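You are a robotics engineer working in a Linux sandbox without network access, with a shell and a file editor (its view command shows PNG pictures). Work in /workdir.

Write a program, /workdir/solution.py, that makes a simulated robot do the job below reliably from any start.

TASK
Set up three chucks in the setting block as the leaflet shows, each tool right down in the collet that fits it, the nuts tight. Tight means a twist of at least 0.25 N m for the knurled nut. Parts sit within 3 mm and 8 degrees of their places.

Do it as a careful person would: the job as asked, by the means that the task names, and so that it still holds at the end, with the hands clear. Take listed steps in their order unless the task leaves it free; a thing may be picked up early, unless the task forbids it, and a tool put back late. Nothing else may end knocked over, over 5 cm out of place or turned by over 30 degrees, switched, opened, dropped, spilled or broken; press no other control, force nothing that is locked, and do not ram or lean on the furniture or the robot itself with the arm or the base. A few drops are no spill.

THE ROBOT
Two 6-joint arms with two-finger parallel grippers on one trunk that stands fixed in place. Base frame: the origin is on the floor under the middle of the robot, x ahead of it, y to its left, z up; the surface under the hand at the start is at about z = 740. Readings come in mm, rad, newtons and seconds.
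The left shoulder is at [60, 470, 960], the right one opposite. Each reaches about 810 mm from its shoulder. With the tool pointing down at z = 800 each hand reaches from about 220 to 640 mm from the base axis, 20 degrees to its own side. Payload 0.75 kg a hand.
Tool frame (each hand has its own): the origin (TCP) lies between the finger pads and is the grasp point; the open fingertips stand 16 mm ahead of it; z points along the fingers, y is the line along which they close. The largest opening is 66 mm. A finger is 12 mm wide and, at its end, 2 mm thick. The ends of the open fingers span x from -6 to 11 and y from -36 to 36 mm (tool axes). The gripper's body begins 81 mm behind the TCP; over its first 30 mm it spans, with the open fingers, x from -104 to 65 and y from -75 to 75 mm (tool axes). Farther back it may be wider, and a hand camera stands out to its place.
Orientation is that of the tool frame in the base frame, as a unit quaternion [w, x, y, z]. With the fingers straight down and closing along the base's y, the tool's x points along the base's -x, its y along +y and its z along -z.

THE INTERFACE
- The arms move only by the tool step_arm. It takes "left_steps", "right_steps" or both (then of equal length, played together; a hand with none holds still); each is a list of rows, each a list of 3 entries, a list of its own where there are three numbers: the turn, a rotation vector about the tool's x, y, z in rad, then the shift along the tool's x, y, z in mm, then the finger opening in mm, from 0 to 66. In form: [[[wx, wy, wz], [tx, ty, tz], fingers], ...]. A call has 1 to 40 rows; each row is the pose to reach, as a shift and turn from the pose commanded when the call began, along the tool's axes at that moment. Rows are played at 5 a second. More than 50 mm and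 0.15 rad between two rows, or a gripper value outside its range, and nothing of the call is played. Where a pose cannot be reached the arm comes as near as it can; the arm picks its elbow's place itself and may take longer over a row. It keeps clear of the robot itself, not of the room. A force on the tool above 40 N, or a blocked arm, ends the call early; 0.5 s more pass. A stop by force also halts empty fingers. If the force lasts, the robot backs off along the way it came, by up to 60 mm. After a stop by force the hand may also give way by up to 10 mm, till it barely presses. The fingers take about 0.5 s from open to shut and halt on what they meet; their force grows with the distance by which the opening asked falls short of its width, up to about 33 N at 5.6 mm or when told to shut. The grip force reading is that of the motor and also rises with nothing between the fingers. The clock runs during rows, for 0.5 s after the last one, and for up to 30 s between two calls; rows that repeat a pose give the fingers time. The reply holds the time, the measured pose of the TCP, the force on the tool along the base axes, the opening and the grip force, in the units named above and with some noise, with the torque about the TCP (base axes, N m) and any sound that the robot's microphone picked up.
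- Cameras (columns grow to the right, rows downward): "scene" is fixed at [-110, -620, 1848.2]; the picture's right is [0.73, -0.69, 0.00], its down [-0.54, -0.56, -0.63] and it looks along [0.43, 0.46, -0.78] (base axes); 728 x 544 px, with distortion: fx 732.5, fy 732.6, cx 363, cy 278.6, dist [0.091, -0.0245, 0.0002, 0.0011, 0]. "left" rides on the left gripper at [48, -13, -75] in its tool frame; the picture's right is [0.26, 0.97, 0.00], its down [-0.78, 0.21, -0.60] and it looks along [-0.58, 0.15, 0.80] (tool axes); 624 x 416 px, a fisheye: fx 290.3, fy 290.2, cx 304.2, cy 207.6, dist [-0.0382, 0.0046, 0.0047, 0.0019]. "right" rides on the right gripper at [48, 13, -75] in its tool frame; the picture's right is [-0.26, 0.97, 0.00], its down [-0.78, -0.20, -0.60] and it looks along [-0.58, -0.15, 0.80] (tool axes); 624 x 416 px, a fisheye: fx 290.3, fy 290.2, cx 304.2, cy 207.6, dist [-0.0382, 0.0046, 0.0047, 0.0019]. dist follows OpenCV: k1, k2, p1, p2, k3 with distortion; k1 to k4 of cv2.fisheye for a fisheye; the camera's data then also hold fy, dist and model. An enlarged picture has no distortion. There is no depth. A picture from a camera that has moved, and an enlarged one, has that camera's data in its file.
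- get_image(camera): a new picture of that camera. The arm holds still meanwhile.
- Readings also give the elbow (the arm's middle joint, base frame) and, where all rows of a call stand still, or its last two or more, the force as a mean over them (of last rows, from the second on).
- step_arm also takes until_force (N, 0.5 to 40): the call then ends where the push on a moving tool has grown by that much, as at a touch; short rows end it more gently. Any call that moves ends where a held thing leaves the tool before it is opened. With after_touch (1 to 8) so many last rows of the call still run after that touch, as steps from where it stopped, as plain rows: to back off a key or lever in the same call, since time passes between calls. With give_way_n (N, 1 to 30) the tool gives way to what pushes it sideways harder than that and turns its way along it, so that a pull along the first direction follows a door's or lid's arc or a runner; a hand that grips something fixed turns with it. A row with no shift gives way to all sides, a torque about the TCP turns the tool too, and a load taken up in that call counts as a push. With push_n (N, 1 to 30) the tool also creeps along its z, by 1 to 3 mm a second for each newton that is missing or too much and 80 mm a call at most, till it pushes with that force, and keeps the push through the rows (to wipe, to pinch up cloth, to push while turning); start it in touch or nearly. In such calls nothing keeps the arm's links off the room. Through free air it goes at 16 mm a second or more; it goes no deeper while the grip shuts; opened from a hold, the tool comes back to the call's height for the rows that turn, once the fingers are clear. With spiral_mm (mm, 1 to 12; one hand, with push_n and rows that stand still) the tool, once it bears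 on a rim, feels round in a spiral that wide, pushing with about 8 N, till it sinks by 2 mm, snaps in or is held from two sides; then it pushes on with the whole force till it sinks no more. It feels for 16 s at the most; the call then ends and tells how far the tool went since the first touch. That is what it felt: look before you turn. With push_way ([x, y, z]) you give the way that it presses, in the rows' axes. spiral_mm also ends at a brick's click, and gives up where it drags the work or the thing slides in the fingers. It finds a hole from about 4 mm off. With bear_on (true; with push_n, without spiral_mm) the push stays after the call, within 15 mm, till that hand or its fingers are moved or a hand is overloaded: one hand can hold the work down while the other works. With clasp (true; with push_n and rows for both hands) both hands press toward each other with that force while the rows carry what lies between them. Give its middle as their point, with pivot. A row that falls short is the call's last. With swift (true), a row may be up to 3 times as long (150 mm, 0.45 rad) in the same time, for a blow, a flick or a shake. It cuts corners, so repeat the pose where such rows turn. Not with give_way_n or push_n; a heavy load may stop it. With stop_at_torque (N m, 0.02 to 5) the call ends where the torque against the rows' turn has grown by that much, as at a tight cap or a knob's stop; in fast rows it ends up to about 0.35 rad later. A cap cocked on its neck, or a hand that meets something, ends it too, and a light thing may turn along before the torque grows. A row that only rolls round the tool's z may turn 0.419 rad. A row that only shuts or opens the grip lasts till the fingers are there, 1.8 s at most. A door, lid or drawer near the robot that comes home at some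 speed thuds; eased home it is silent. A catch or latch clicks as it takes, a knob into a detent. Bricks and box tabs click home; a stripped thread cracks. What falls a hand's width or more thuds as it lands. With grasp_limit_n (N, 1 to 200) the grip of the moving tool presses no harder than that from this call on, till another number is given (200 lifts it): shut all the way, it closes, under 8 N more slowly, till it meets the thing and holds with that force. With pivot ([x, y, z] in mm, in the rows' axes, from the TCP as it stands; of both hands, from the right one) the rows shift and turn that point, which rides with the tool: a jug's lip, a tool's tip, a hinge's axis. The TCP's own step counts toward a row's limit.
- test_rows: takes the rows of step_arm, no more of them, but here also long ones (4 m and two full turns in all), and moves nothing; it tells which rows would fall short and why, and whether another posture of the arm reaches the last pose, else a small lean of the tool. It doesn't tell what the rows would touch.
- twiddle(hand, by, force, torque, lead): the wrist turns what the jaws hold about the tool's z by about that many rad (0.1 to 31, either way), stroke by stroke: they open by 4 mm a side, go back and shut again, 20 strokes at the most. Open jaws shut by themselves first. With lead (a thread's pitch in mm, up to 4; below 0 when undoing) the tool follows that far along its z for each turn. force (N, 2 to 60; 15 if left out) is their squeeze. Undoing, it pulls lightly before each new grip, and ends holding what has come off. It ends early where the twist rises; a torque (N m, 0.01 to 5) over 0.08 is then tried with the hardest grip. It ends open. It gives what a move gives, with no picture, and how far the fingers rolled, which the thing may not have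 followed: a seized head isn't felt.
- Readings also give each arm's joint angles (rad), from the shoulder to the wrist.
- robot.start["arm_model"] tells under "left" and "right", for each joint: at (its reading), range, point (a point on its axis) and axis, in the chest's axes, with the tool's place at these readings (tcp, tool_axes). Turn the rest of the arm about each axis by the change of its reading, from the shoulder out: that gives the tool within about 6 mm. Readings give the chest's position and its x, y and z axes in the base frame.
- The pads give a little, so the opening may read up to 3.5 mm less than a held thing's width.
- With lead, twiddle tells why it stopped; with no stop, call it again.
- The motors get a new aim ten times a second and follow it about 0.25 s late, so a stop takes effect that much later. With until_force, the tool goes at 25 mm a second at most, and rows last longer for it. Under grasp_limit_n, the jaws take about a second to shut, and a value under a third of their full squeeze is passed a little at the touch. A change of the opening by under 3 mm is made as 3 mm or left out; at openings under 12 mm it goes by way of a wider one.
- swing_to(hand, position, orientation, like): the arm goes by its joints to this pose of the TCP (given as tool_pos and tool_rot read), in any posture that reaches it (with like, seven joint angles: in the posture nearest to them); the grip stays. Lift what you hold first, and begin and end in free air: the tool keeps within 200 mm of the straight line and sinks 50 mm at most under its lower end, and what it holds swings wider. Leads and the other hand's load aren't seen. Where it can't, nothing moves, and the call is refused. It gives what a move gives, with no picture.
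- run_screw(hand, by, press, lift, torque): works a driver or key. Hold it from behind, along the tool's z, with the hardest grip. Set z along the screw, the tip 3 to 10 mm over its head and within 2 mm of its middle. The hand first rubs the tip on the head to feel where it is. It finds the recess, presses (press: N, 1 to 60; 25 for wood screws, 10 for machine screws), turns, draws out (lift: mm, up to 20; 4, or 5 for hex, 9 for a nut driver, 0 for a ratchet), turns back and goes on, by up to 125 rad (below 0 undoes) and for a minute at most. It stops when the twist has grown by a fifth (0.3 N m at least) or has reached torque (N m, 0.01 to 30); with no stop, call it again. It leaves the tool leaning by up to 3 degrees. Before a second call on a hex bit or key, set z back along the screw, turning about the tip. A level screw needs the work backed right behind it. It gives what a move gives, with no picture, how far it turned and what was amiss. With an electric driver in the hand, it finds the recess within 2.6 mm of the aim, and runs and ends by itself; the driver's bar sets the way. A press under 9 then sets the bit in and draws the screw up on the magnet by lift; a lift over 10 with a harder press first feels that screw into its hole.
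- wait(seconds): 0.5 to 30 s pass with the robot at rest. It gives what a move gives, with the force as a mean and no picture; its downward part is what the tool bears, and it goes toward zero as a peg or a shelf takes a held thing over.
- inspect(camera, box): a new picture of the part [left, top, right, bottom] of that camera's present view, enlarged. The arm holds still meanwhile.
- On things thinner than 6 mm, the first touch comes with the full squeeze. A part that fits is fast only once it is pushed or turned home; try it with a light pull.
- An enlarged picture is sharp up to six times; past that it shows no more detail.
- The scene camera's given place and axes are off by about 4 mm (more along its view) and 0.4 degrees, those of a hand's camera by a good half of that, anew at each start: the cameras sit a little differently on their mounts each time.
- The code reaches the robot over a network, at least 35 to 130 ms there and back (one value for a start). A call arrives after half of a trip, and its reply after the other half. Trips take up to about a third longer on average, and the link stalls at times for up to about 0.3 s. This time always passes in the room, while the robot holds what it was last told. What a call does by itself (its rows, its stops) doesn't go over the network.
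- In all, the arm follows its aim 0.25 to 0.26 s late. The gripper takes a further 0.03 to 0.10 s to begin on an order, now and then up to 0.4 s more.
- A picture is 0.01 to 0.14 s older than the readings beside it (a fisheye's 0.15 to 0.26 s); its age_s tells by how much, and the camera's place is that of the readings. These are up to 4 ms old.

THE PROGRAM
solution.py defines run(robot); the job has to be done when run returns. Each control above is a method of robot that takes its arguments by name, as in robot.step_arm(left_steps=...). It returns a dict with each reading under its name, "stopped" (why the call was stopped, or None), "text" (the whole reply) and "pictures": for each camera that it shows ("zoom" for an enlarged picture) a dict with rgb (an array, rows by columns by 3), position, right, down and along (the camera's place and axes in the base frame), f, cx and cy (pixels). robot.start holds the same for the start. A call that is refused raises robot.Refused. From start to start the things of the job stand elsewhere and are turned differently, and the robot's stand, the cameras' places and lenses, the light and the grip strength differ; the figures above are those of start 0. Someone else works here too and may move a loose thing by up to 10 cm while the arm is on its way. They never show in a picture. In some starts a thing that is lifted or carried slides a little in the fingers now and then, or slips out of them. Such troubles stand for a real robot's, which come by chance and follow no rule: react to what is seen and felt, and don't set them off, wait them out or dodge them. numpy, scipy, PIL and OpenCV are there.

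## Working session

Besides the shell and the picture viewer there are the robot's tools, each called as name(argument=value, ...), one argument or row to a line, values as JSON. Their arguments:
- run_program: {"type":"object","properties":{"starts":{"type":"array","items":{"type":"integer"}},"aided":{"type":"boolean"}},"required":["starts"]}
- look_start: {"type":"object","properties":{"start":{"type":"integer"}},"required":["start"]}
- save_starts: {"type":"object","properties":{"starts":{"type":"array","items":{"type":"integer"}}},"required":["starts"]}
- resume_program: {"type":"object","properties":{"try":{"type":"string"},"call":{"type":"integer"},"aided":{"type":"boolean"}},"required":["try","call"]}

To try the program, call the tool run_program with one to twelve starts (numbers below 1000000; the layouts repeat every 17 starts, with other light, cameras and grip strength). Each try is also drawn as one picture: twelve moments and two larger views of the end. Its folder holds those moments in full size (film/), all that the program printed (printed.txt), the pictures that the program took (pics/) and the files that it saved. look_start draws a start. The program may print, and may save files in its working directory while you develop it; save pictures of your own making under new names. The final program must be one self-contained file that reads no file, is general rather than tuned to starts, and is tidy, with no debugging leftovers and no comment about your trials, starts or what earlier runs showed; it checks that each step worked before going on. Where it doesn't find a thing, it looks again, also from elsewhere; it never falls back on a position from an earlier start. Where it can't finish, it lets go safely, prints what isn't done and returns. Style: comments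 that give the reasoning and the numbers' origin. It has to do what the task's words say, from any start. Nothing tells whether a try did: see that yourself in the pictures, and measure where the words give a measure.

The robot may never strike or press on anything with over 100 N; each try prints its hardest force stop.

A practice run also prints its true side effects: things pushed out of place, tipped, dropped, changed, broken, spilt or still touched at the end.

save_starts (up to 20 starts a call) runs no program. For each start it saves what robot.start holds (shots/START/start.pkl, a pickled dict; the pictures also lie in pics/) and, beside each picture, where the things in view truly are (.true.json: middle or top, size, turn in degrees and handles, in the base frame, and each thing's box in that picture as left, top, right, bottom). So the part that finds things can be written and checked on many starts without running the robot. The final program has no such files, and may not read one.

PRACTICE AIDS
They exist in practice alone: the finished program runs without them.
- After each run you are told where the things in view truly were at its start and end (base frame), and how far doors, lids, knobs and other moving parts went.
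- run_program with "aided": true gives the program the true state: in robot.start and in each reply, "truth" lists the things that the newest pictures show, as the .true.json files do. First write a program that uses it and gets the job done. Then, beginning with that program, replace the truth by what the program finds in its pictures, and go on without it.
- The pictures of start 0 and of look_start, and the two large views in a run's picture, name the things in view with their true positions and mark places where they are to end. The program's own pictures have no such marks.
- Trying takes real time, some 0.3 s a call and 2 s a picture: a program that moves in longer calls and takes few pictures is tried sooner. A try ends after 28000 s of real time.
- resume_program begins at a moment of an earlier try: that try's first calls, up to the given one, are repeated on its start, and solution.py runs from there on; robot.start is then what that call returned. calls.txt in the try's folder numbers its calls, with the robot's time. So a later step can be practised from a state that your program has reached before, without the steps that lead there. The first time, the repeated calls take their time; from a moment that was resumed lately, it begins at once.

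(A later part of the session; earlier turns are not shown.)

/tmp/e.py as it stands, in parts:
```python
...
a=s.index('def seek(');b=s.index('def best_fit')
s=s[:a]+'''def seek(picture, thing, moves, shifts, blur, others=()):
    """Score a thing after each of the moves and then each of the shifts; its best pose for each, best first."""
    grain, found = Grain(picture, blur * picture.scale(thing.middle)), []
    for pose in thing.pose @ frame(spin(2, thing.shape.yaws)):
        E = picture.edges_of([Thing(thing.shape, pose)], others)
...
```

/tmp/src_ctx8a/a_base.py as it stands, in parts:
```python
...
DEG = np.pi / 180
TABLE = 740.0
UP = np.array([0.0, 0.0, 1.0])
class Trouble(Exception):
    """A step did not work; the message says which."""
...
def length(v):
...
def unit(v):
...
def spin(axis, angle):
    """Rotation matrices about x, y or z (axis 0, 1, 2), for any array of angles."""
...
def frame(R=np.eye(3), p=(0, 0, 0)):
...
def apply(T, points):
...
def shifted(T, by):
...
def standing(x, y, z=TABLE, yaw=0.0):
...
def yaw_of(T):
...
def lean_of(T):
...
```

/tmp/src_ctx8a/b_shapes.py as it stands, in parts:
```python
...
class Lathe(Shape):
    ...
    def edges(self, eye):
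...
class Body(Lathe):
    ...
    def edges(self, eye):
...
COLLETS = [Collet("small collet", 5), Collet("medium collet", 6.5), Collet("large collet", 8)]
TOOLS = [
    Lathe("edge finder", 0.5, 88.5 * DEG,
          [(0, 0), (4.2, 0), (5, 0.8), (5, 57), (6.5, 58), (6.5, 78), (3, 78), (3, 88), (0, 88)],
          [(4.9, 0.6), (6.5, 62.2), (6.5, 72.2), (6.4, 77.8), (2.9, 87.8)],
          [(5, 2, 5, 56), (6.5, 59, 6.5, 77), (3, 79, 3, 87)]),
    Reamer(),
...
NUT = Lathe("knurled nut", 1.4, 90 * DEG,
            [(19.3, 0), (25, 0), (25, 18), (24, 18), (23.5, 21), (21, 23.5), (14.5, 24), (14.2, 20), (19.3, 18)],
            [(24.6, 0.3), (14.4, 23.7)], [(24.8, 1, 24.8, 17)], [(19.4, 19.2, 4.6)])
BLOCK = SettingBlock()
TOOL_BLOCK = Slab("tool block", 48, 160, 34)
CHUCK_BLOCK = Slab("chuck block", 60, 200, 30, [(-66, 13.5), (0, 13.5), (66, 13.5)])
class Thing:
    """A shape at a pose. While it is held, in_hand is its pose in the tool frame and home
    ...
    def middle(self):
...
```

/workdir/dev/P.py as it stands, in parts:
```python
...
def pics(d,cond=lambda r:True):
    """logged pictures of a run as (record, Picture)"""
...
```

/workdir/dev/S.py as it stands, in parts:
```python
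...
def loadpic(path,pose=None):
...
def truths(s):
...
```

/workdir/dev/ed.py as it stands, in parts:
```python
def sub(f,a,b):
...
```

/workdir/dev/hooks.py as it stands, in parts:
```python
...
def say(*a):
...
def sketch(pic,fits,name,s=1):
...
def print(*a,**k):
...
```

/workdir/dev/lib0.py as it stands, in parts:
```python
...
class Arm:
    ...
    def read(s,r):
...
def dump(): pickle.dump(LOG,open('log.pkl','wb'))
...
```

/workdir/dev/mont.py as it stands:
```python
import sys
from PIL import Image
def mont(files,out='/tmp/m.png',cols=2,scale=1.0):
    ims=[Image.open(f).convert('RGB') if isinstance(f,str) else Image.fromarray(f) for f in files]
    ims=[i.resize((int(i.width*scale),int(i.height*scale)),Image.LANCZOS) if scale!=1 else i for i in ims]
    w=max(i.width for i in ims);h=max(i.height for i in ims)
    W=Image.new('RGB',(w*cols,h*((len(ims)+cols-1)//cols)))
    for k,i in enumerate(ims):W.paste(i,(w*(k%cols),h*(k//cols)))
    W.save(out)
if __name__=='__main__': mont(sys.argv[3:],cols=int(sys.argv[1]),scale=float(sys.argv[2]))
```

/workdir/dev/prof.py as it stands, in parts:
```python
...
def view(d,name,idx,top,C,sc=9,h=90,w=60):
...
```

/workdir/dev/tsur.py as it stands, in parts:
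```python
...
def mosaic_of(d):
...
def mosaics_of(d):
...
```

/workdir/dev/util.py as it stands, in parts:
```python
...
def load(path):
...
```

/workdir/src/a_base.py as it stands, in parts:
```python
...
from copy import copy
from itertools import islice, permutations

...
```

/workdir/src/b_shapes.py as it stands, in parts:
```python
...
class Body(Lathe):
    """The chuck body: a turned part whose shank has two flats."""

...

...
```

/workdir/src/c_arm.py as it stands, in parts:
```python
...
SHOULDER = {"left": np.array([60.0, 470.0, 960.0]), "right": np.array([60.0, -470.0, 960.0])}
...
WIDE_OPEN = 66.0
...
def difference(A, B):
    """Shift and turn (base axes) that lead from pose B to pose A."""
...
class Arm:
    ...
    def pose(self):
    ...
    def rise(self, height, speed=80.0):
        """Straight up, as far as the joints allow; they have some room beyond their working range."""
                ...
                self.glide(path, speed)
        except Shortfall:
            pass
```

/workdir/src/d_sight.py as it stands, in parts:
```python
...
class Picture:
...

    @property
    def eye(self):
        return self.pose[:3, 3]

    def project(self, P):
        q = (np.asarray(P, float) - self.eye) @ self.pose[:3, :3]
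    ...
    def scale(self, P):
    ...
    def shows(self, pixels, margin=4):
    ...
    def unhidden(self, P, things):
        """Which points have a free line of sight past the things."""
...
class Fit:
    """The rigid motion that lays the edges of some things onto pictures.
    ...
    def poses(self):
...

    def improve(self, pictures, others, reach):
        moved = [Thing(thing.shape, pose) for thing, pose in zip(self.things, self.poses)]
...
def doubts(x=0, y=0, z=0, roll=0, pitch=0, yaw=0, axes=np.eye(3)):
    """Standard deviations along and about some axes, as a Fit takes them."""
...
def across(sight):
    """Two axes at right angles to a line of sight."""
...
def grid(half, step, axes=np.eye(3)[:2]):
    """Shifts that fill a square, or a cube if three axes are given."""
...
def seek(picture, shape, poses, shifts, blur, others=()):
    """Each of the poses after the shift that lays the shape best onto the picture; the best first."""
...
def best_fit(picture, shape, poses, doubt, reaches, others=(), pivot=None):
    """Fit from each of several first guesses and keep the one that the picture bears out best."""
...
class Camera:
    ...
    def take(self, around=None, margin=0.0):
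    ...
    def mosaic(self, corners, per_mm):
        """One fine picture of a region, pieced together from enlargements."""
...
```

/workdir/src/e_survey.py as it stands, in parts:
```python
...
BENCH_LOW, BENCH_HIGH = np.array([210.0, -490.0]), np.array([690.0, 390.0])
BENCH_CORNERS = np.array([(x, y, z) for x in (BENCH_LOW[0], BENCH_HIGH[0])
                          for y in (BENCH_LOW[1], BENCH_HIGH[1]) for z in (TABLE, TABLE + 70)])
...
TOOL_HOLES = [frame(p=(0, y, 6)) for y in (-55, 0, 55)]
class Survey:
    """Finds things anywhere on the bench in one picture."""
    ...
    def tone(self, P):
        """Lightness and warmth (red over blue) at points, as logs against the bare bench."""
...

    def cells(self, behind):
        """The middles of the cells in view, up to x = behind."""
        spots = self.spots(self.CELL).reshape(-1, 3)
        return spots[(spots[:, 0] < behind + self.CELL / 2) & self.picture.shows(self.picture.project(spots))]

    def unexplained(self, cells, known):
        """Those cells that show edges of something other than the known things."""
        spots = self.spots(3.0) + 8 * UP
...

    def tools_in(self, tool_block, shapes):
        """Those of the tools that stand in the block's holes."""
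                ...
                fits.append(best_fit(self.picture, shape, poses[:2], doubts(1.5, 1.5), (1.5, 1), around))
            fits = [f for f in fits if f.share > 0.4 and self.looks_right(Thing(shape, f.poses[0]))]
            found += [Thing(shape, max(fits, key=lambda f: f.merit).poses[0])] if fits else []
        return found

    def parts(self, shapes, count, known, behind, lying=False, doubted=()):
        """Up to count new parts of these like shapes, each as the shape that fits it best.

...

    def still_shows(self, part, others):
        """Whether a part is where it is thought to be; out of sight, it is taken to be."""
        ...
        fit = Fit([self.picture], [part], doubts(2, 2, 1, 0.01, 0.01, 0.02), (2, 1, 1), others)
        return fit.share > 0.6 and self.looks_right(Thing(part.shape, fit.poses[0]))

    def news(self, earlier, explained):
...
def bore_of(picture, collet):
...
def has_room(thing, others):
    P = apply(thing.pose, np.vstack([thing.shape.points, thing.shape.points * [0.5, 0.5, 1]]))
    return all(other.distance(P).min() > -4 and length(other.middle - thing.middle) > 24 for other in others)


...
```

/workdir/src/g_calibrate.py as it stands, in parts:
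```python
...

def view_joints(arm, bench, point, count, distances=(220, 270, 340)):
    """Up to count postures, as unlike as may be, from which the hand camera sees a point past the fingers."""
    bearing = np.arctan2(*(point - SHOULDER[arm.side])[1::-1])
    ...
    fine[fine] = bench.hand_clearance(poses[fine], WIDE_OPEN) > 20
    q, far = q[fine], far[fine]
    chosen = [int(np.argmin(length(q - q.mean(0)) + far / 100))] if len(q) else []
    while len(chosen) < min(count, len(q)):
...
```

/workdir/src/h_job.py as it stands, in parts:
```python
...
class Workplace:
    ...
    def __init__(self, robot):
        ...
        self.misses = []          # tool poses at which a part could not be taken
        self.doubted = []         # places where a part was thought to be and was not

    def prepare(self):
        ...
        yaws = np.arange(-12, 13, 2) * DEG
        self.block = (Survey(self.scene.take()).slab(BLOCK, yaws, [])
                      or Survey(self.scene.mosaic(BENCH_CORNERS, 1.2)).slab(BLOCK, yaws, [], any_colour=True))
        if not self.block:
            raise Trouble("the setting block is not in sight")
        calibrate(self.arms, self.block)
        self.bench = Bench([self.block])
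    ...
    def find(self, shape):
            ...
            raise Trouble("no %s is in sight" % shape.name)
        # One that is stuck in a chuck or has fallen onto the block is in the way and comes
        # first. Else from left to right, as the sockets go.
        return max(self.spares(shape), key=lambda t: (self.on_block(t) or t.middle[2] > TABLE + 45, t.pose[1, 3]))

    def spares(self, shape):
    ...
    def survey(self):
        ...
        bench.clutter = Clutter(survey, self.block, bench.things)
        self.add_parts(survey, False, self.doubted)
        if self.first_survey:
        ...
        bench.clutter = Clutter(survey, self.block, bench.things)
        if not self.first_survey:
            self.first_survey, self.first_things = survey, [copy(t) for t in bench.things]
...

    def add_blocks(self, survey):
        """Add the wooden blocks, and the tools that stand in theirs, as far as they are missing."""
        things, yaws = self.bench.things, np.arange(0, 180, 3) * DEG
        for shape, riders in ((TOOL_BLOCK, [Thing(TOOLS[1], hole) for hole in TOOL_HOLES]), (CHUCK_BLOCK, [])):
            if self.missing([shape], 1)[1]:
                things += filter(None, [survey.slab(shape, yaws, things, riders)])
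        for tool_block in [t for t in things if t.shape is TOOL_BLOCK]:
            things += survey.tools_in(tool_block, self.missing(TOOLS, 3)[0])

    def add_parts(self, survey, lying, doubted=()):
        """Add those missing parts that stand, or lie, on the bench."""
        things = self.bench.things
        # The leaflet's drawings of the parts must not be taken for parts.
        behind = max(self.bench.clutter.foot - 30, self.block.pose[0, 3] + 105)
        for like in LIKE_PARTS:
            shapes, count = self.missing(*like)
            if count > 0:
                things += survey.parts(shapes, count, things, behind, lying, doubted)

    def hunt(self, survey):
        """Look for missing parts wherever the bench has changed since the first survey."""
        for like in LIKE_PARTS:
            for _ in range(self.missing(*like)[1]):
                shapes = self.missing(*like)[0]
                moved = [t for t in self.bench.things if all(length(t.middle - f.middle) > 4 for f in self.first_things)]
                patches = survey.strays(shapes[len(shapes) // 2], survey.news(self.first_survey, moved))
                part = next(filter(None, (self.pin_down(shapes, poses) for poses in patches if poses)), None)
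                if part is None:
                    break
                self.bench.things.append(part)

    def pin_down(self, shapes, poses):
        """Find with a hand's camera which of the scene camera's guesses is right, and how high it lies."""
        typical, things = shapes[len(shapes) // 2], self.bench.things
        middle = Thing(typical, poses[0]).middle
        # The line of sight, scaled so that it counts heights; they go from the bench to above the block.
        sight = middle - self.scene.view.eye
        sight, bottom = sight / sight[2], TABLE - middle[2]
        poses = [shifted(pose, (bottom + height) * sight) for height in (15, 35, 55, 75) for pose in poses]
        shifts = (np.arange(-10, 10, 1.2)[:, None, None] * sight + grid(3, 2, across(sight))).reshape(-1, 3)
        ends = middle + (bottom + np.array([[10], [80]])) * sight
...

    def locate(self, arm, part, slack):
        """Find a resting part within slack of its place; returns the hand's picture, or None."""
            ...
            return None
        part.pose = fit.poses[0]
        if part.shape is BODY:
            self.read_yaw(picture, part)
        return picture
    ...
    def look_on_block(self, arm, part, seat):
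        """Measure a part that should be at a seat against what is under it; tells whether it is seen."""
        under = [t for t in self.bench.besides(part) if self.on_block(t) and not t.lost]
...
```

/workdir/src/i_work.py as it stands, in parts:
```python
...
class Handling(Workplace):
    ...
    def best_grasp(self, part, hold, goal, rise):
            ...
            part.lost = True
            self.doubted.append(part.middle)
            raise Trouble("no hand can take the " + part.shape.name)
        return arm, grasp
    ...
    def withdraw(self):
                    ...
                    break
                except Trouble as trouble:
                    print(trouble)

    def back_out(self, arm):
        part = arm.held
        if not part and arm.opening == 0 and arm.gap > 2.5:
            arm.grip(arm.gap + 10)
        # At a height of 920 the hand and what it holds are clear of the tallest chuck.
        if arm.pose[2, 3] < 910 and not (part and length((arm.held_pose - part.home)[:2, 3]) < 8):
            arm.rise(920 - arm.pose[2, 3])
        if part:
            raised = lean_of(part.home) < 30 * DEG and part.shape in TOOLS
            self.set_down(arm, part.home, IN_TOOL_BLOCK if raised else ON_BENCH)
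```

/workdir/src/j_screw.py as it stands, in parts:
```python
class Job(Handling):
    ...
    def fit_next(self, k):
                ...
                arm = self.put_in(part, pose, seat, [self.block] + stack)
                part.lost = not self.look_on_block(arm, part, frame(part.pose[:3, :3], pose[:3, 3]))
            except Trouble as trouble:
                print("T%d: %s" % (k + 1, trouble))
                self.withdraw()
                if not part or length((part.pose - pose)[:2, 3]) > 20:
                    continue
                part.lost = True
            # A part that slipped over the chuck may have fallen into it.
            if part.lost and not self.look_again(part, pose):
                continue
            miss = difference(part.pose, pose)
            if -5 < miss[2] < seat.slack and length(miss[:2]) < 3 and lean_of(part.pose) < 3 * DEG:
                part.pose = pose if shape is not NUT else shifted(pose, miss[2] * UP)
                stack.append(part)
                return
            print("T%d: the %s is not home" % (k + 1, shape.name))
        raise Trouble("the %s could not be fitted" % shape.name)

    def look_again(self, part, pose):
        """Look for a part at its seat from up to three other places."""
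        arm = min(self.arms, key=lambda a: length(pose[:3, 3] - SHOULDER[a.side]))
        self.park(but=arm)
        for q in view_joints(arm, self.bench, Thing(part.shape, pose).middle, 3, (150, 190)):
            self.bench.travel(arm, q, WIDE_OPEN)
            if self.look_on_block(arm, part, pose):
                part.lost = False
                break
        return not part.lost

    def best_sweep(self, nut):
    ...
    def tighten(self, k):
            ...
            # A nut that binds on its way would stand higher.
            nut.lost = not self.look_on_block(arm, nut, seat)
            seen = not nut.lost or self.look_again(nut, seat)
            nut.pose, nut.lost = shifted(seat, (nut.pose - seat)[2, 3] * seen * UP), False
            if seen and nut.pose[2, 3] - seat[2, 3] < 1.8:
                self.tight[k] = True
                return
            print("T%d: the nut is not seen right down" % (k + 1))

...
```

```bash
cd /workdir; cat > /tmp/t36.py <<'EOF'
import os,sys;sys.path.insert(0,'dev')
from tsur import *
import S as SS
D=sorted(glob.glob('runs/013*')+glob.glob('runs/031*')+glob.glob('runs/032*')+glob.glob('runs/034*')+glob.glob('runs/035*'))[int(sys.argv[1])::2]
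def cands(sv,shapes,known,behind,lying):
    typical,cells=shapes[len(shapes)//2],sv.cells(behind);poses,doubt=[np.eye(4)],doubts(4,4)
    if lying:
        yaws=np.linspace(0,2*np.pi,int(typical.height*.8),endpoint=False);poses,doubt=frame(spin(2,yaws))@typical.lying,doubts(4,4,0,.02,.02,.06);cells=sv.unexplained(cells,known)
    likely=(Thing(typical,p) for p in sv.places([Thing(typical,np.eye(4))],poses,cells,2.))
    for g in islice((t for t in likely if has_room(t,known) and sv.looks_right(t)),12):
        fit=max([Fit([sv.picture],[Thing(s,g.pose)],doubt,(2,1,1),known) for s in shapes],key=lambda f:f.good);t=Thing(fit.things[0].shape,fit.poses[0])
        if fit.share>.4 and fit.good>=15 and sv.looks_right(t):yield t,fit
out=[]
for d in D:
    s=int(d.split('start')[1]);W=Workplace.__new__(Workplace);SS.say=lambda *x:None
    try:m=mosaics_of(d)[0][1]
    except Exception:m=mosaic_of(d)[0]
    W.block=Survey(loadpic(d+'/pics/003_scene.png',m.pose)).slab(BLOCK,np.arange(-12,13,2)*DEG,[])
    sv=Survey(m);W.bench=Bench([W.block]);W.add_blocks(sv);W.bench.clutter=Clutter(sv,W.block,W.bench.things);known=list(W.bench.things)
    behind=max(W.bench.clutter.foot-30,W.block.pose[0,3]+105);T=truths(s);views=[('scene',sv)]
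    if '035' in d:views+=[('hand',Survey(p)) for r,p in list(pics(d,lambda r:r['cam']!='scene' and r['things']))[-12::2] if not p.fisheye]
    for kind,v in views:
      for shapes,_ in LIKE_PARTS[:3]+(LIKE_PARTS[3:] if s%3==0 or kind=='hand' else []):
        for lying in (False,True):
            if lying and kind=='scene' and s%2 and s!=23 or shapes[0] in TOOLS and not lying:continue
            for t,f in cands(v,shapes,known,behind,lying):
                n=min(T,key=lambda u:length(t.middle[:2]-u['centre'][:2]));dist=length(t.middle[:2]-n['centre'][:2])
                ok=dist<20 and n['name'].split()[-1]==t.shape.name.split()[-1] and lying==(n['name']=='chuck body' and n['centre'][2]<765)
                out.append(dict(d=d,kind=kind,name=t.shape.name.split()[-1],lying=lying,ok=ok,share=f.share,good=f.good,pose=t.pose,full=t.shape.name,near=n['name'] if dist<40 else None,scale=v.picture.scale(t.middle),view=[x[1] for x in views].index(v)))
    pickle.dump(out,open('/tmp/c%s.pkl'%sys.argv[1],'wb'))
EOF
(OMP_NUM_THREADS=1 timeout 570 python3 /tmp/t36.py 0 > /tmp/o0.txt 2>&1 &  OMP_NUM_THREADS=1 timeout 570 python3 /tmp/t36.py 1 > /tmp/o1.txt 2>&1; wait); cat /tmp/o0.txt /tmp/o1.txt | tail; cat > /tmp/t37.py <<'EOF'
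import pickle,numpy as np
np.set_printoptions(precision=2,suppress=True,linewidth=200)
C=pickle.load(open('/tmp/c0.pkl','rb'))+pickle.load(open('/tmp/c1.pkl','rb'));print(len({c['d'] for c in C}))
for kind in ('scene','hand'):
  for name in ('nut','body','collet','finder','reamer','bar'):
    for ly in (False,True):
        c=[x for x in C if (x['kind'],x['name'],x['lying'])==(kind,name,ly)]
        best={}
        for x in c:
            if x['ok']:k=(x['d'],x['view'],tuple(np.round(x['pose'][:2,3]/40)));best[k]=max(best.get(k,0),x['share'])
        t=np.sort(list(best.values()));f=sorted([x for x in c if not x['ok']],key=lambda x:-x['share'])
        if c:print(kind,name,ly,'true',len(t),t[:6],np.median(t) if len(t) else'','false',[(round(x['share'],2),x['good'],(x['near'] or '-').split()[-1]) for x in f[:5]])
EOF
python3 /tmp/t37.py
```

```text
23
scene nut False true 69 [0.74 0.77 0.79 0.81 0.81 0.83] 0.9361702127659575 false [(0.66, 31, '-'), (0.58, 28, '-'), (0.48, 23, '-'), (0.46, 22, 'body'), (0.44, 21, '-')]
scene nut True true 0 []  false [(0.83, 38, 'nut'), (0.79, 31, '-'), (0.79, 22, '-'), (0.78, 31, '-'), (0.74, 28, '-')]
scene body False true 69 [0.42 0.45 0.67 0.7  0.7  0.71] 0.7768595041322314 false [(0.51, 61, 'nut'), (0.51, 65, 'collet'), (0.5, 61, '-'), (0.47, 58, '-'), (0.46, 61, 'collet')]
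scene body True true 6 [0.43 0.44 0.49 0.51 0.81 0.85] 0.49983036471586084 false [(0.6, 67, '-'), (0.59, 68, '-'), (0.58, 72, '-'), (0.58, 65, '-'), (0.57, 65, '-')]
scene collet False true 69 [0.56 0.57 0.59 0.62 0.66 0.66] 0.7659574468085106 false [(0.67, 66, 'body'), (0.63, 61, '-'), (0.61, 58, 'body'), (0.61, 59, 'body'), (0.6, 58, '-')]
scene collet True true 0 []  false [(0.73, 53, 'collet'), (0.68, 65, 'collet'), (0.67, 51, 'collet'), (0.66, 50, 'collet'), (0.65, 64, 'collet')]
scene finder True true 0 []  false [(0.96, 26, 'body'), (0.94, 30, 'body'), (0.88, 28, 'body'), (0.68, 21, 'body'), (0.64, 21, 'body')]
scene reamer True true 0 []  false [(0.6, 29, 'rest'), (0.55, 26, 'pin'), (0.55, 26, 'rest'), (0.51, 24, 'rest'), (0.5, 24, 'rest')]
scene bar True true 0 []  false [(0.64, 34, '-'), (0.6, 32, '-'), (0.59, 32, '-'), (0.54, 29, '-'), (0.53, 23, '-')]
```

```bash
cd /workdir; cat > /tmp/t38.py <<'EOF'
import os,sys;sys.path.insert(0,'dev')
from tsur import *
import S as SS
D=sorted(glob.glob('runs/013*')+glob.glob('runs/031*')+glob.glob('runs/032*')+glob.glob('runs/034*')+glob.glob('runs/035*'))[int(sys.argv[1])::2]
def slab(self,shape,yaws,known,riders=()):
    spots=self.spots(10.0)+shape.height*UP;warmth=self.tone(spots)[1]
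    likely=(self.picture.shows(self.picture.project(spots))&(warmth>0.15)).astype(np.float32);group=[Thing(shape,np.eye(4))]+list(riders)
    peak=cv2.blur(likely,(5,5))-cv2.blur(likely,(25,25));fits=[]
    for cell in np.unique((spots[(peak>0.35)][:,:2]-BENCH_LOW)//self.CELL,axis=0):
        middle=np.r_[BENCH_LOW+(cell+0.5)*self.CELL,TABLE]
        pose=self.places(group,[standing(0,0,0,a) for a in yaws],[middle],2.5)[:1]
        fits+=[Fit([self.picture],[Thing(t.shape,T@t.pose) for t in group],doubts(4,4,yaw=0.04),(4,2,1,1),known) for T in pose]
    for fit in fits:
        t=Thing(shape,fit.poses[0]);f=Fit([self.picture],[t],doubts(2,2,yaw=0.02),(2,1,1),known)
        if self.looks_right(t):yield t,f
for d in D:
    s=int(d.split('start')[1]);SS.say=lambda *x:None
    try:m=mosaics_of(d)[0][1]
    except Exception:m=mosaic_of(d)[0]
    B=Survey(loadpic(d+'/pics/003_scene.png',m.pose)).slab(BLOCK,np.arange(-12,13,2)*DEG,[]);sv=Survey(m);T=truths(s);msg=''
    for shape,riders in ((TOOL_BLOCK,[Thing(TOOLS[1],h) for h in TOOL_HOLES]),(CHUCK_BLOCK,[])):
        c=[t['centre'] for t in T if t['name']==('edge finder' if shape is TOOL_BLOCK else shape.name)]
        if not c:continue
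        R_=[(length(t.middle[:2]-c[0][:2])<20,round(f.share,2),f.good) for t,f in slab(sv,shape,np.arange(0,180,3)*DEG,[B],riders)]
        msg+=' %s true %s false %s'%(shape.name,max([r[1:] for r in R_ if r[0]],default=0),max([r[1:] for r in R_ if not r[0]],default=0))
    print(d,msg,flush=True)
EOF
(OMP_NUM_THREADS=1 timeout 570 python3 /tmp/t38.py 0 > /tmp/o0.txt 2>&1 &  OMP_NUM_THREADS=1 timeout 570 python3 /tmp/t38.py 1 > /tmp/o1.txt 2>&1; wait); cat /tmp/o0.txt /tmp/o1.txt | sort
```

```text
runs/013_start17  tool block true (0.85, 41) false (0.54, 26) chuck block true (0.73, 69) false (0.45, 42)
runs/013_start18  tool block true (0.73, 35) false (0.58, 28) chuck block true (0.76, 71) false (0.51, 48)
runs/013_start19  tool block true (0.83, 40) false (0.54, 26) chuck block true (0.71, 67) false (0.53, 50)
runs/013_start20  tool block true (0.9, 43) false (0.56, 27) chuck block true (0.72, 68) false (0.54, 51)
runs/013_start21  tool block true (0.94, 45) false (0.52, 25) chuck block true (0.74, 70) false (0.56, 53)
runs/013_start22  tool block true (0.5, 24) false (0.62, 30) chuck block true (0.54, 51) false (0.44, 41)
runs/013_start23  tool block true (0.88, 42) false (0.56, 27) chuck block true (0.74, 70) false (0.44, 41)
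runs/013_start24  tool block true (0.88, 42) false (0.54, 26) chuck block true (0.7, 66) false (0.45, 42)
runs/013_start25  tool block true (0.9, 43) false (0.54, 26) chuck block true (0.66, 62) false (0.47, 44)
runs/013_start26  tool block true (0.81, 39) false (0.54, 26) chuck block true (0.7, 66) false (0.49, 46)
runs/013_start27  tool block true (0.81, 39) false (0.58, 28) chuck block true (0.68, 64) false (0.53, 50)
runs/013_start28  tool block true (0.9, 43) false (0.56, 27) chuck block true (0.77, 72) false (0.41, 39)
runs/031_start21  tool block true (0.94, 45) false (0.52, 25) chuck block true (0.71, 67) false (0.56, 53)
runs/031_start31  tool block true (0.96, 46) false (0.65, 31) chuck block true (0.73, 69) false (0.44, 41)
runs/031_start32  tool block true (0.88, 42) false (0.56, 27) chuck block true (0.77, 72) false (0.54, 51)
runs/031_start33  tool block true (0.94, 45) false (0.54, 26)
runs/032_start34  tool block true (0.94, 45) false (0.52, 25) chuck block true (0.76, 71) false (0.41, 39)
runs/032_start35  tool block true (0.79, 38) false (0.52, 25) chuck block true (0.62, 58) false (0.5, 47)
runs/032_start36  tool block true (0.88, 42) false (0.52, 25) chuck block true (0.76, 71) false (0.51, 48)
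runs/032_start40  tool block true (0.92, 44) false (0.58, 28) chuck block true (0.74, 70) false (0.46, 43)
runs/034_start34  tool block true (0.92, 44) false (0.52, 25) chuck block true (0.7, 66) false (0.43, 40)
runs/034_start35  tool block true (0.79, 38) false (0.5, 24) chuck block true (0.62, 58) false (0.46, 43)
runs/034_start41  tool block true (0.79, 38) false (0.56, 27) chuck block true (0.66, 62) false (0.48, 45)
runs/034_start42  tool block true (0.9, 43) false (0.58, 28) chuck block true (0.74, 70) false (0.53, 50)
runs/035_start0  tool block true (0.81, 39) false (0.48, 23) chuck block true (0.7, 66) false (0.41, 39)
runs/035_start23  tool block true (0.88, 42) false (0.54, 26) chuck block true (0.74, 70) false (0.46, 43)
runs/035_start41  tool block true (0.77, 37) false (0.56, 27) chuck block true (0.67, 63) false (0.48, 45)
runs/035_start7  tool block true (0.77, 37) false (0.52, 25) chuck block true 0 false (0.37, 31)
```

```bash
cd /workdir; cat > /tmp/e8.py <<'EOF'
import sys,re;sys.path.insert(0,'dev')
from ed import sub
def between(f,a,b,new):
    s=open(f).read();i=s.index(a);j=s.index(b,i);open(f,'w').write(s[:i]+new+s[j:])
between('src/e_survey.py','    def slab(self','    def tools_in','''    def slabs(self, shape, yaws, known, any_colour=False):
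        """Fits of a block, sought by its colour first and then by its edges; the best first."""
        spots = self.spots(10.0) + shape.height * UP
        warmth = self.tone(spots)[1]
        likely = self.picture.shows(self.picture.project(spots)) & (warmth < -0.2 if shape is BLOCK else warmth > 0.15)
        # A block is narrow: a wide field of its colour is something else.
        peak = cv2.blur(np.float32(likely), (5, 5)) - cv2.blur(np.float32(likely), (25, 25))
        group = [Thing(shape, np.eye(4))] + [Thing(TOOLS[1], hole) for hole in TOOL_HOLES if shape is TOOL_BLOCK]
        fits = []
        for cell in np.unique((spots[(peak > 0.35) | any_colour][:, :2] - BENCH_LOW) // self.CELL, axis=0):
            middle = np.r_[BENCH_LOW + (cell + 0.5) * self.CELL, TABLE]
            if any(thing.distance(middle + 20 * UP) < 0 for thing in known):
                continue
            for pose in self.places(group, [standing(0, 0, 0, a) for a in yaws], [middle], 2.5)[:1]:
                fit = Fit([self.picture], [Thing(t.shape, pose @ t.pose) for t in group],
                          doubts(4, 4, yaw=0.04), (4, 2, 1, 1), known)
                # The reamers only stand in for tools that may be there, so the block has to convince alone.
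                fit = Fit([self.picture], [Thing(shape, fit.poses[0])], doubts(2, 2, yaw=0.02), (2, 1, 1), known)
                if fit.share > 0.65 if any_colour else fit.share > 0.5 and fit.good > 22 and self.looks_right(fit.thing):
                    fits.append(fit)
        return sorted(fits, key=lambda f: -f.merit)

''')
between('src/e_survey.py','    def parts(self','    def still_shows','''    def parts(self, shapes, known, cells, lying):
        """Fits of what may be parts of these like shapes, each as the shape that suits it; the best first."""
        typical, poses, doubt = shapes[len(shapes) // 2], [np.eye(4)], doubts(4, 4)
        if lying:
            # At half a step's yaw the part's ends are 2 mm off, which the blur forgives.
            yaws = np.linspace(0, 2 * np.pi, int(typical.height * 0.8), endpoint=False)
            poses, doubt = frame(spin(2, yaws)) @ typical.lying, doubts(4, 4, 0, 0.02, 0.02, 0.06)
            cells = self.unexplained(cells, known)
        likely = (Thing(typical, pose) for pose in self.places([Thing(typical, np.eye(4))], poses, cells, 2.0))
        found = []
        for guess in islice((t for t in likely if has_room(t, known) and self.looks_right(t)), 30):
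            fits = [Fit([self.picture], [Thing(s, guess.pose)], doubt, (2, 1, 1), known) for s in shapes]
            fit = max(fits, key=lambda f: f.good)
            # Something that is mostly hidden could be borrowing the edges of what hides it.
            if fit.share > 0.5 and fit.good >= 25 and self.looks_right(fit.thing):
                found.append(fit)
        return sorted(found, key=lambda f: -f.merit)

''')
sub('src/e_survey.py','''            fits = [f for f in fits if f.share > 0.4 and self.looks_right(Thing(shape, f.poses[0]))]
            found += [Thing(shape, max(fits, key=lambda f: f.merit).poses[0])] if fits else []
''','''            fits = [f for f in fits if f.share > 0.4 and self.looks_right(f.thing)]
            found += [max(fits, key=lambda f: f.merit).thing] if fits else []
''')
sub('src/e_survey.py','self.looks_right(Thing(part.shape, fit.poses[0]))','self.looks_right(fit.thing)')
sub('src/e_survey.py','''    def cells(self, behind):
        """The middles of the cells in view, up to x = behind."""
        spots = self.spots(self.CELL).reshape(-1, 3)
        return spots[(spots[:, 0] < behind + self.CELL / 2) & self.picture.shows(self.picture.project(spots))]
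''','''    def cells(self, behind):
        """The middles of the cells in view, up to x = behind; seen from farther off, parts are too small."""
        spots = self.spots(self.CELL).reshape(-1, 3)
        spots = spots[(spots[:, 0] < behind + self.CELL / 2) & self.picture.shows(self.picture.project(spots))]
        away = length(spots - self.picture.eye)
        return spots[away < 1.6 * np.percentile(away, 20)]
''')
sub('src/e_survey.py','''other.distance(P).min() > -4 and length(other.middle - thing.middle) > 24 for other in others)''',
 '''other.distance(P).min() > -4 and length(other.middle - thing.middle) > 12 for other in others)''')
sub('src/d_sight.py','''    def improve(self''','''    @property
    def thing(self):
        return Thing(self.things[0].shape, self.poses[0])

    def improve(self''')
sub('src/h_job.py','''        self.block = (Survey(self.scene.take()).slab(BLOCK, yaws, [])
                      or Survey(self.scene.mosaic(BENCH_CORNERS, 1.2)).slab(BLOCK, yaws, [], any_colour=True))
        if not self.block:
            raise Trouble("the setting block is not in sight")
''','''        fits = (Survey(self.scene.take()).slabs(BLOCK, yaws, [])
                or Survey(self.scene.mosaic(BENCH_CORNERS, 1.2)).slabs(BLOCK, yaws, [], any_colour=True))
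        if not fits:
            raise Trouble("the setting block is not in sight")
        self.block = fits[0].thing
''')
sub('src/h_job.py','''        self.doubted = []         # places where a part was thought to be and was not
''','''        self.cramped = []         # places where a part left no room for a hand
''')
sub('src/h_job.py','''        # One that is stuck in a chuck or has fallen onto the block is in the way and comes
        # first. Else from left to right, as the sockets go.
        return max(self.spares(shape), key=lambda t: (self.on_block(t) or t.middle[2] > TABLE + 45, t.pose[1, 3]))
''','''        # One that is cramped waits till its neighbours are gone. One that is stuck in a chuck or has
        # fallen onto the block is in the way and comes first. Else from left to right, as the sockets go.
        return max(self.spares(shape), key=lambda t: (
            -sum(length(place - t.middle) < 20 for place in self.cramped),
            self.on_block(t) or t.middle[2] > TABLE + 45, t.pose[1, 3]))
''')
between('src/h_job.py','        self.add_parts(survey, False, self.doubted)','        if not self.first_survey:','''        self.add_parts(survey, False, trust=not self.first_survey)
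        if self.first_survey:
            self.hunt(survey)
        self.add_parts(survey, True)
        self.search(survey.picture)
        self.name_collets([t for t in bench.things if t.shape in COLLETS and t not in kept], survey.picture)
        bench.clutter = Clutter(survey, self.block, bench.things)
''')
between('src/h_job.py','    def add_blocks(self','    def locate(self','''    def add_blocks(self, survey):
        """Add the wooden blocks, and the tools that stand in theirs, as far as they are missing."""
        things, yaws = self.bench.things, np.arange(0, 180, 3) * DEG
        fits = [fit for shape in (TOOL_BLOCK, CHUCK_BLOCK) if self.missing([shape], 1)[1]
                for fit in survey.slabs(shape, yaws, things)]
        # Either block fits the other's edges by half, so each place goes to the one that fits it best.
        for block in [fit.thing for fit in sorted(fits, key=lambda f: -f.share)]:
            core = apply(block.pose, block.shape.points * [0.5, 0.8, 0] + 20 * UP)
            if self.missing([block.shape], 1)[1] and all(t.distance(core).min() > 0 for t in things):
                things.append(block)
        for tool_block in [t for t in things if t.shape is TOOL_BLOCK]:
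            things += survey.tools_in(tool_block, self.missing(TOOLS, 3)[0])

    def add_parts(self, survey, lying, trust=False):
        """Add those missing parts that stand, or lie, on the bench. trust: a clear fit needs no close look."""
        things = self.bench.things
        # The leaflet's drawings of the parts must not be taken for parts.
        cells = survey.cells(max(self.bench.clutter.foot - 30, self.block.pose[0, 3] + 105))
        for like in LIKE_PARTS:
            shapes, count = self.missing(*like)
            fits, refuted = survey.parts(shapes, things, cells, lying) if count else [], []
            for fit in fits:
                shapes, count = self.missing(*like)
                if not count or len(refuted) == 3:
                    break
                if not has_room(fit.thing, things) or any(length(fit.thing.middle - p) < 25 for p in refuted):
                    continue
                # From afar, other things can match up to two thirds of a part's edges.
                if trust and fit.share > 0.72:
                    part = Thing(min(shapes, key=lambda s: s is not fit.thing.shape), fit.poses[0])
                else:
                    poses = [f.poses[0] for f in fits if length(f.thing.middle - fit.thing.middle) < 25]
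                    part = self.close_look(shapes, poses if lying else poses[:1], grid(12, 1.5), resting=True)
                if part:
                    things.append(part)
                else:
                    refuted.append(fit.thing.middle)

    def hunt(self, survey):
        """Look for missing parts wherever the bench has changed since the first survey."""
        for like in LIKE_PARTS:
            for _ in range(self.missing(*like)[1]):
                shapes = self.missing(*like)[0]
                moved = [t for t in self.bench.things if all(length(t.middle - f.middle) > 4 for f in self.first_things)]
                patches = survey.strays(shapes[len(shapes) // 2], survey.news(self.first_survey, moved))
                part = next(filter(None, (self.pin_down(shapes, poses) for poses in patches if poses)), None)
                if part is None:
                    break
                self.bench.things.append(part)

    def pin_down(self, shapes, poses):
        """Find which of the scene camera's guesses is right, and how far along its line of sight."""
        middle = Thing(shapes[0], poses[0]).middle
        # Scaled so that it counts heights, which go from the bench to above the block.
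        sight = middle - self.scene.view.eye
        sight = sight / sight[2]
        poses = [shifted(pose, (TABLE + height - middle[2]) * sight) for height in (15, 35, 55, 75) for pose in poses]
        shifts = np.arange(-10, 10, 1.2)[:, None, None] * sight + grid(3, 2, across(sight))
        return self.close_look(shapes, poses, shifts.reshape(-1, 3))

    def close_look(self, shapes, poses, shifts, resting=False):
        """Try guesses at a part, each with some shifts, on a hand's pictures; returns the part that they bear out."""
        typical, things = shapes[len(shapes) // 2], self.bench.things
        middles = np.array([Thing(typical, pose).middle for pose in poses])
        arm = min(self.arms, key=lambda a: length(middles[0] - SHOULDER[a.side]))
        lean = 0.006 if resting and lean_of(poses[0]) < DEG else 0.05
        doubt, reaches = doubts(2, 2, 2, lean, lean, lean), (3, 2, 1.5, 1, 0.6, 0.5)
        for _ in self.views(arm, np.median(middles, 0), 2, (190, 220, 260, 320)):
            picture = arm.eye.take(middles, typical.height / 2 + 20)
            fit = best_fit(picture, typical, seek(picture, typical, poses, shifts, 1.0)[:15], doubt, reaches, things)
            fit = max((Fit([picture], [Thing(s, fit.poses[0])], doubt, reaches, things) for s in shapes),
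                      key=lambda f: f.good)
            part = fit.thing
            say("close", part.shape.name, part.middle, round(lean_of(part.pose) / DEG), fit.good, fit.seen)
            sketch(picture, [fit], "close")
            if fit.share > 0.58 and fit.good > 20 and part.points[:, 2].min() > TABLE - 6 and has_room(part, things):
                if lean_of(part.pose) < 6 * DEG and part.pose[2, 3] < TABLE + 5:
                    part.pose = standing(*part.middle[:2], TABLE, yaw_of(part.pose))
                return part
        return None

    def views(self, arm, point, count, distances):
        """Bring a hand's camera to unlike views of a point, one by one, above whatever may be on the bench."""
        lofty = Bench([ANYTHING] + self.bench.things, self.bench.clutter)
        self.park(but=arm)
        for q in view_joints(arm, lofty, point, count, distances, self.bench):
            if lofty.route(arm, q, WIDE_OPEN) is not None:
                lofty.travel(arm, q, WIDE_OPEN)
                yield q

    def search(self, overview):
        """While parts are missing, look for them with the hands, first where the scene camera saw least."""
        field, bench = np.c_[grid(100, 20, np.eye(2)), np.zeros(100)], self.bench
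        points = [np.array([x, y, TABLE]) for y in range(-390, 300, 170) for x in (310, 460, 610)]
        points.sort(key=lambda p: np.mean(overview.shows(overview.project(p + field))
                                          & overview.unhidden(p + field, bench.things)))
        for lying in (False, True):
            for point in points:
                if not any(self.missing(*like)[1] for like in LIKE_PARTS):
                    return
                arm = min(self.arms, key=lambda a: length(point - SHOULDER[a.side]))
                for _ in self.views(arm, point, 1, (270, 340)):
                    survey, before = Survey(arm.eye.take(point + field, 30)), list(bench.things)
                    self.add_blocks(survey)
                    self.add_parts(survey, lying)
                    say("search", point, [(t.shape.name, t.middle.round(), t.upright) for t in bench.besides(*before)])

    def name_collets(self, collets, overview):
        """Tell newly found collets apart by their bores; one that can't be looked into is what is left over."""
        shapes = [s for s in COLLETS if s not in [t.shape for t in self.bench.besides(*collets)]]
        bores = {t: t.shape.bore for t in collets if t.upright}
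        for collet in [t for t in bores if len(shapes) > 1 and overview.shows(overview.project(t.points)).all()]:
            self.park()
            picture = self.scene.take(collet.middle[None])
            fit = Fit([picture], [collet], doubts(2, 2, 1), (3, 1.5, 1, 0.6), self.bench.besides(collet))
            bores[collet] = bore_of(picture, fit.thing)
        say("bores", np.array(list(bores.values())))
        names = min(permutations(shapes, len(collets)),
                    key=lambda order: sum((bores.get(t, s.bore) - s.bore) ** 2 for t, s in zip(collets, order)))
        for collet, shape in zip(collets, names):
            collet.shape = shape

''')
sub('src/g_calibrate.py','''distances=(220, 270, 340)):
    """Up to count postures, as unlike as may be, from which the hand camera sees a point past the fingers."""''','''distances=(220, 270, 340), hiding=None):
    """Up to count postures, as unlike as may be, from which the hand camera sees a point past the
    fingers, and if it can, past all that is on the bench hiding."""''')
sub('src/g_calibrate.py','''    q, far = q[fine], far[fine]
''','''    if hiding:
        sights = point + np.arange(50, 150, 10)[:, None] * unit(poses[:, None] @ arm.seat[:, 3] - np.r_[point, 1])[..., :3]
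        clear = fine & (hiding.distance(sights.reshape(-1, 3)).reshape(len(q), -1).min(1) > 10)
        fine = clear if clear.any() else fine
    q, far = q[fine], far[fine]
''')
sub('src/i_work.py','''            self.doubted.append(part.middle)
            raise Trouble("no hand''','''            self.cramped.append(part.middle)
            raise Trouble("no hand''')
sub('src/i_work.py','''                self.doubted.append(part.middle)
''','')
sub('src/j_screw.py','''                part.lost = not self.look_on_block(arm, part, frame(part.pose[:3, :3], pose[:3, 3]))
            except Trouble as trouble:
                print("T%d: %s" % (k + 1, trouble))
                self.withdraw()
                if not part or length((part.pose - pose)[:2, 3]) > 20:
                    continue
                part.lost = True
            # A part that slipped over the chuck may have fallen into it.
            if part.lost and not self.look_again(part, pose):
                continue
            miss = difference(part.pose, pose)
            if -5 < miss[2] < seat.slack and length(miss[:2]) < 3 and lean_of(part.pose) < 3 * DEG:
                part.pose = pose if shape is not NUT else shifted(pose, miss[2] * UP)
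                stack.append(part)
                return
            print("T%d: the %s is not home" % (k + 1, shape.name))
        raise Trouble("the %s could not be fitted" % shape.name)

    def look_again(self, part, pose):
        """Look for a part at its seat from up to three other places."""
        arm = min(self.arms, key=lambda a: length(pose[:3, 3] - SHOULDER[a.side]))
        self.park(but=arm)
        for q in view_joints(arm, self.bench, Thing(part.shape, pose).middle, 3, (150, 190)):
            self.bench.travel(arm, q, WIDE_OPEN)
            if self.look_on_block(arm, part, pose):
                part.lost = False
                break
        return not part.lost
''','''            except Trouble as trouble:
                print("T%d: %s" % (k + 1, trouble))
                self.withdraw()
                # A part that slipped over the chuck may have fallen into it.
                if not part or length((part.pose - pose)[:2, 3]) > 20:
                    continue
                arm = None
            if self.is_home(arm, part, pose, seat.slack):
                stack.append(part)
                return
            print("T%d: the %s is not home" % (k + 1, shape.name))
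        raise Trouble("the %s could not be fitted" % shape.name)

    def is_home(self, arm, part, pose, slack):
        """Whether a part is seen at its seat, or within slack above it: by the hand that waits
        above it, or else in the clearest of up to three more views."""
        seat = standing(*pose[:3, 3], yaw_of(part.pose))
        other = min(self.arms, key=lambda a: length(pose[:3, 3] - SHOULDER[a.side]))
        views = (other for _ in self.views(other, Thing(part.shape, seat).middle, 3, (150, 190, 230)))
        best, part.lost = None, True
        for arm in chain([arm] if arm else [], views):
            fit = self.look_on_block(arm, part, seat)
            if fit.share > 0.5 and not (best and best.share > fit.share):
                best, miss = fit, difference(fit.poses[0], seat)
                if -5 < miss[2] < slack and length(miss[:2]) < 3 and lean_of(fit.poses[0]) < 3 * DEG:
                    # A nut is gripped again, so its height matters.
                    part.pose, part.lost = shifted(seat, miss[2] * (part.shape is NUT) * UP), False
                    return True
        part.pose, part.lost = best.poses[0] if best else seat, not best
        return False
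''')
sub('src/j_screw.py','''            nut.lost = not self.look_on_block(arm, nut, seat)
            seen = not nut.lost or self.look_again(nut, seat)
            nut.pose, nut.lost = shifted(seat, (nut.pose - seat)[2, 3] * seen * UP), False
            if seen and nut.pose[2, 3] - seat[2, 3] < 1.8:
                self.tight[k] = True
                return
''','''            self.tight[k] = self.is_home(arm, nut, seat, 1.8)
            nut.pose, nut.lost = shifted(seat, (nut.pose - seat)[2, 3] * UP), False
            if self.tight[k]:
                return
''')
sub('src/h_job.py','''        """Measure a part that should be at a seat against what is under it; tells whether it is seen."""''','''        """The fit of a part that should be at a seat, measured against what is under it."""''')
sub('src/h_job.py','''        part.pose = fit.poses[0]
        return fit.share > 0.5
''','''        return fit
''')
sub('src/a_base.py','import islice','import chain, islice')
EOF
python3 /tmp/e8.py && python3 dev/build.py dev/x30.py && grep -n "doubted\|look_again\|\.slab(" src/*.py
```

```text
(no output)
```

```bash
cd /workdir; cat > /tmp/e9.py <<'EOF'
import sys,re;sys.path.insert(0,'dev')
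from ed import sub
sub('src/h_job.py','''        self.park(but=arm)
        for q in view_joints(arm, lofty''','''        self.park(but=arm)
        arm.leave()
        for q in view_joints(arm, lofty''')
sub('src/c_arm.py','''        except Shortfall:
            pass
''','''        except Shortfall:
            pass

    def leave(self):
        """Up to a height of 920, where the hand and what it holds are clear of the tallest chuck."""
        if self.pose[2, 3] < 900:
            self.rise(920 - self.pose[2, 3])
''')
sub('src/i_work.py','''        # At a height of 920 the hand and what it holds are clear of the tallest chuck.
        if arm.pose[2, 3] < 910 and not (part and length((arm.held_pose - part.home)[:2, 3]) < 8):
            arm.rise(920 - arm.pose[2, 3])
''','''        if not (part and length((arm.held_pose - part.home)[:2, 3]) < 8):
            arm.leave()
''')
EOF
python3 /tmp/e9.py && python3 dev/build.py dev/x30.py
```

```text
(no output)
```

run_program(
  starts=[7,23,0],
)

```text
start 7: the program ran to its end; ended at 423 s after 156 calls; force stops 0; side effects: none; picture: runs/036_start7/film.png
truly, at the start (base frame, mm): chuck body middle [448.0, -21.0, 773.0], turned 3.0 degrees; small collet middle [326.0, 134.0, 760.0], turned -164.0 degrees; edge finder middle [535.0, -253.0, 790.0], turned -113.0 degrees; chuck body middle [482.0, 219.0, 773.0], turned 121.0 degrees; medium collet middle [316.0, 206.0, 760.0], turned 160.0 degrees; reamer middle [484.0, -231.0, 794.0], turned -113.0 degrees; chuck body middle [629.0, 179.0, 773.0], turned -19.0 degrees; large collet middle [365.0, -8.0, 760.0], turned -128.0 degrees; test bar middle [585.0, -275.0, 788.0], turned -113.0 degrees; knurled nut middle [374.0, -109.0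, 752.0], turned 2.0 degrees; knurled nut middle [322.0, -179.0, 752.0], turned -179.0 degrees; knurled nut middle [398.0, -233.0, 752.0], turned -72.0 degrees; locking pin middle [400.0, 316.0, 764.0], turned -90.0 degrees; pin rest middle [400.0, 305.0, 752.0], turned -90.0 degrees; chuck block middle [525.0, 132.0, 755.0], turned -90.0 degrees; letter h type middle [413.0, 431.0, 767.0], turned -90.0 degrees
truly, at the end (base frame, mm): chuck body middle [448.0, -21.0, 773.0], turned 3.0 degrees; small collet middle [326.0, 134.0, 760.0], turned -164.0 degrees; edge finder middle [535.0, -253.0, 790.0], turned -113.0 degrees; medium collet middle [316.0, 206.0, 760.0], turned 160.0 degrees; reamer middle [484.0, -231.0, 794.0], turned -113.0 degrees; chuck body middle [629.0, 179.0, 773.0], turned -19.0 degrees; large collet middle [365.0, -8.0, 760.0], turned -128.0 degrees; test bar middle [585.0, -275.0, 788.0], turned -113.0 degrees; knurled nut middle [374.0, -109.0, 752.0], turned 2.0 degrees; knurled nut middle [322.0, -179.0, 752.0], turned -179.0 degrees; knurled nut middle [398.0, -233.0, 752.0], turned -72.0 degrees; bush plate middle [350.0, -495.0, 759.0], turned -90.0 degrees

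start 23: the program ran to its end; ended at 544 s after 171 calls; force stops 0; side effects: none; picture: runs/036_start23/film.png
truly, at the start (base frame, mm): chuck body middle [392.0, 222.0, 773.0], turned -91.0 degrees; small collet middle [315.0, -17.0, 760.0], turned -91.0 degrees; edge finder middle [532.0, -220.0, 790.0], turned -92.0 degrees; chuck body middle [620.0, -104.0, 773.0], turned -65.0 degrees; medium collet middle [329.0, 128.0, 760.0], turned 47.0 degrees; reamer middle [477.0, -218.0, 794.0], turned -92.0 degrees; chuck body middle [631.0, 70.0, 760.0], turned 26.0 degrees; large collet middle [486.0, 62.0, 760.0], turned -178.0 degrees; test bar middle [587.0, -222.0, 788.0], turned -92.0 degrees; knurled nut middle [383.0, -84.0, 752.0], turned 25.0 degrees; knurled nut middle [360.0, -210.0, 752.0], turned 176.0 degrees; knurled nut middle [360.0, -304.0, 752.0], turned -7.0 degrees; tool block middle [532.0, -220.0, 757.0], turned -92.0 degrees; locking pin middle [400.0, 316.0, 764.0], turned -90.0 degrees; pin rest middle [400.0, 305.0, 752.0], turned -90.0 degrees; chuck block middle [549.0, 166.0, 755.0], turned -91.0 degrees
truly, at the end (base frame, mm): chuck body middle [392.0, 222.0, 773.0], turned -91.0 degrees; small collet middle [315.0, -17.0, 760.0], turned -91.0 degrees; edge finder middle [532.0, -220.0, 790.0], turned -92.0 degrees; chuck body middle [620.0, -104.0, 773.0], turned -65.0 degrees; medium collet middle [329.0, 128.0, 760.0], turned 47.0 degrees; reamer middle [477.0, -218.0, 794.0], turned -92.0 degrees; chuck body middle [631.0, 70.0, 760.0], turned 26.0 degrees; large collet middle [486.0, 62.0, 760.0], turned -178.0 degrees; test bar middle [587.0, -222.0, 788.0], turned -92.0 degrees; knurled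 nut middle [383.0, -84.0, 752.0], turned 25.0 degrees; knurled nut middle [360.0, -210.0, 752.0], turned 176.0 degrees; knurled nut middle [360.0, -304.0, 752.0], turned -7.0 degrees

start 0: the program ran to its end; ended at 286 s after 122 calls; force stops 0; side effects: none; picture: runs/036_start0/film.png
truly, at the start (base frame, mm): chuck body middle [366.0, -28.0, 773.0], turned 127.0 degrees; small collet middle [253.0, 115.0, 760.0], turned -25.0 degrees; edge finder middle [498.0, -332.0, 790.0], turned -99.0 degrees; chuck body middle [484.0, 56.0, 773.0], turned 146.0 degrees; medium collet middle [329.0, 114.0, 760.0], turned -135.0 degrees; reamer middle [444.0, -323.0, 794.0], turned -99.0 degrees; chuck body middle [404.0, -114.0, 773.0], turned 67.0 degrees; large collet middle [261.0, 13.0, 760.0], turned 49.0 degrees; test bar middle [552.0, -341.0, 788.0], turned -99.0 degrees; knurled nut middle [333.0, -126.0, 752.0], turned -95.0 degrees; knurled nut middle [336.0, -236.0, 752.0], turned 63.0 degrees; knurled nut middle [274.0, -337.0, 752.0], turned -81.0 degrees; locking pin middle [350.0, 266.0, 764.0], turned -90.0 degrees; chuck block middle [479.0, 100.0, 755.0], turned -83.0 degrees; tool block middle [498.0, -332.0, 757.0], turned -99.0 degrees; pin rest middle [350.0, 255.0, 752.0], turned -90.0 degrees
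truly, at the end (base frame, mm): chuck body middle [366.0, -28.0, 773.0], turned 127.0 degrees; small collet middle [253.0, 115.0, 760.0], turned -25.0 degrees; edge finder middle [498.0, -332.0, 790.0], turned -99.0 degrees; chuck body middle [484.0, 56.0, 773.0], turned 146.0 degrees; medium collet middle [329.0, 114.0, 760.0], turned -135.0 degrees; reamer middle [444.0, -323.0, 794.0], turned -99.0 degrees; chuck body middle [404.0, -114.0, 773.0], turned 67.0 degrees; large collet middle [261.0, 13.0, 760.0], turned 49.0 degrees; test bar middle [552.0, -341.0, 788.0], turned -99.0 degrees; knurled nut middle [333.0, -126.0, 752.0], turned -95.0 degrees; knurled nut middle [336.0, -236.0, 752.0], turned 63.0 degrees; knurled nut middle [274.0, -337.0, 752.0], turned -81.0 degrees; locking pin middle [350.0, 266.0, 764.0], turned -90.0 degrees; letter t type middle [317.0, 381.0, 767.0], turned -90.0 degrees; bush plate middle [300.0, -545.0, 759.0], turned -90.0 degrees; pin rest middle [350.0, 255.0, 752.0], turned -90.0 degrees
```

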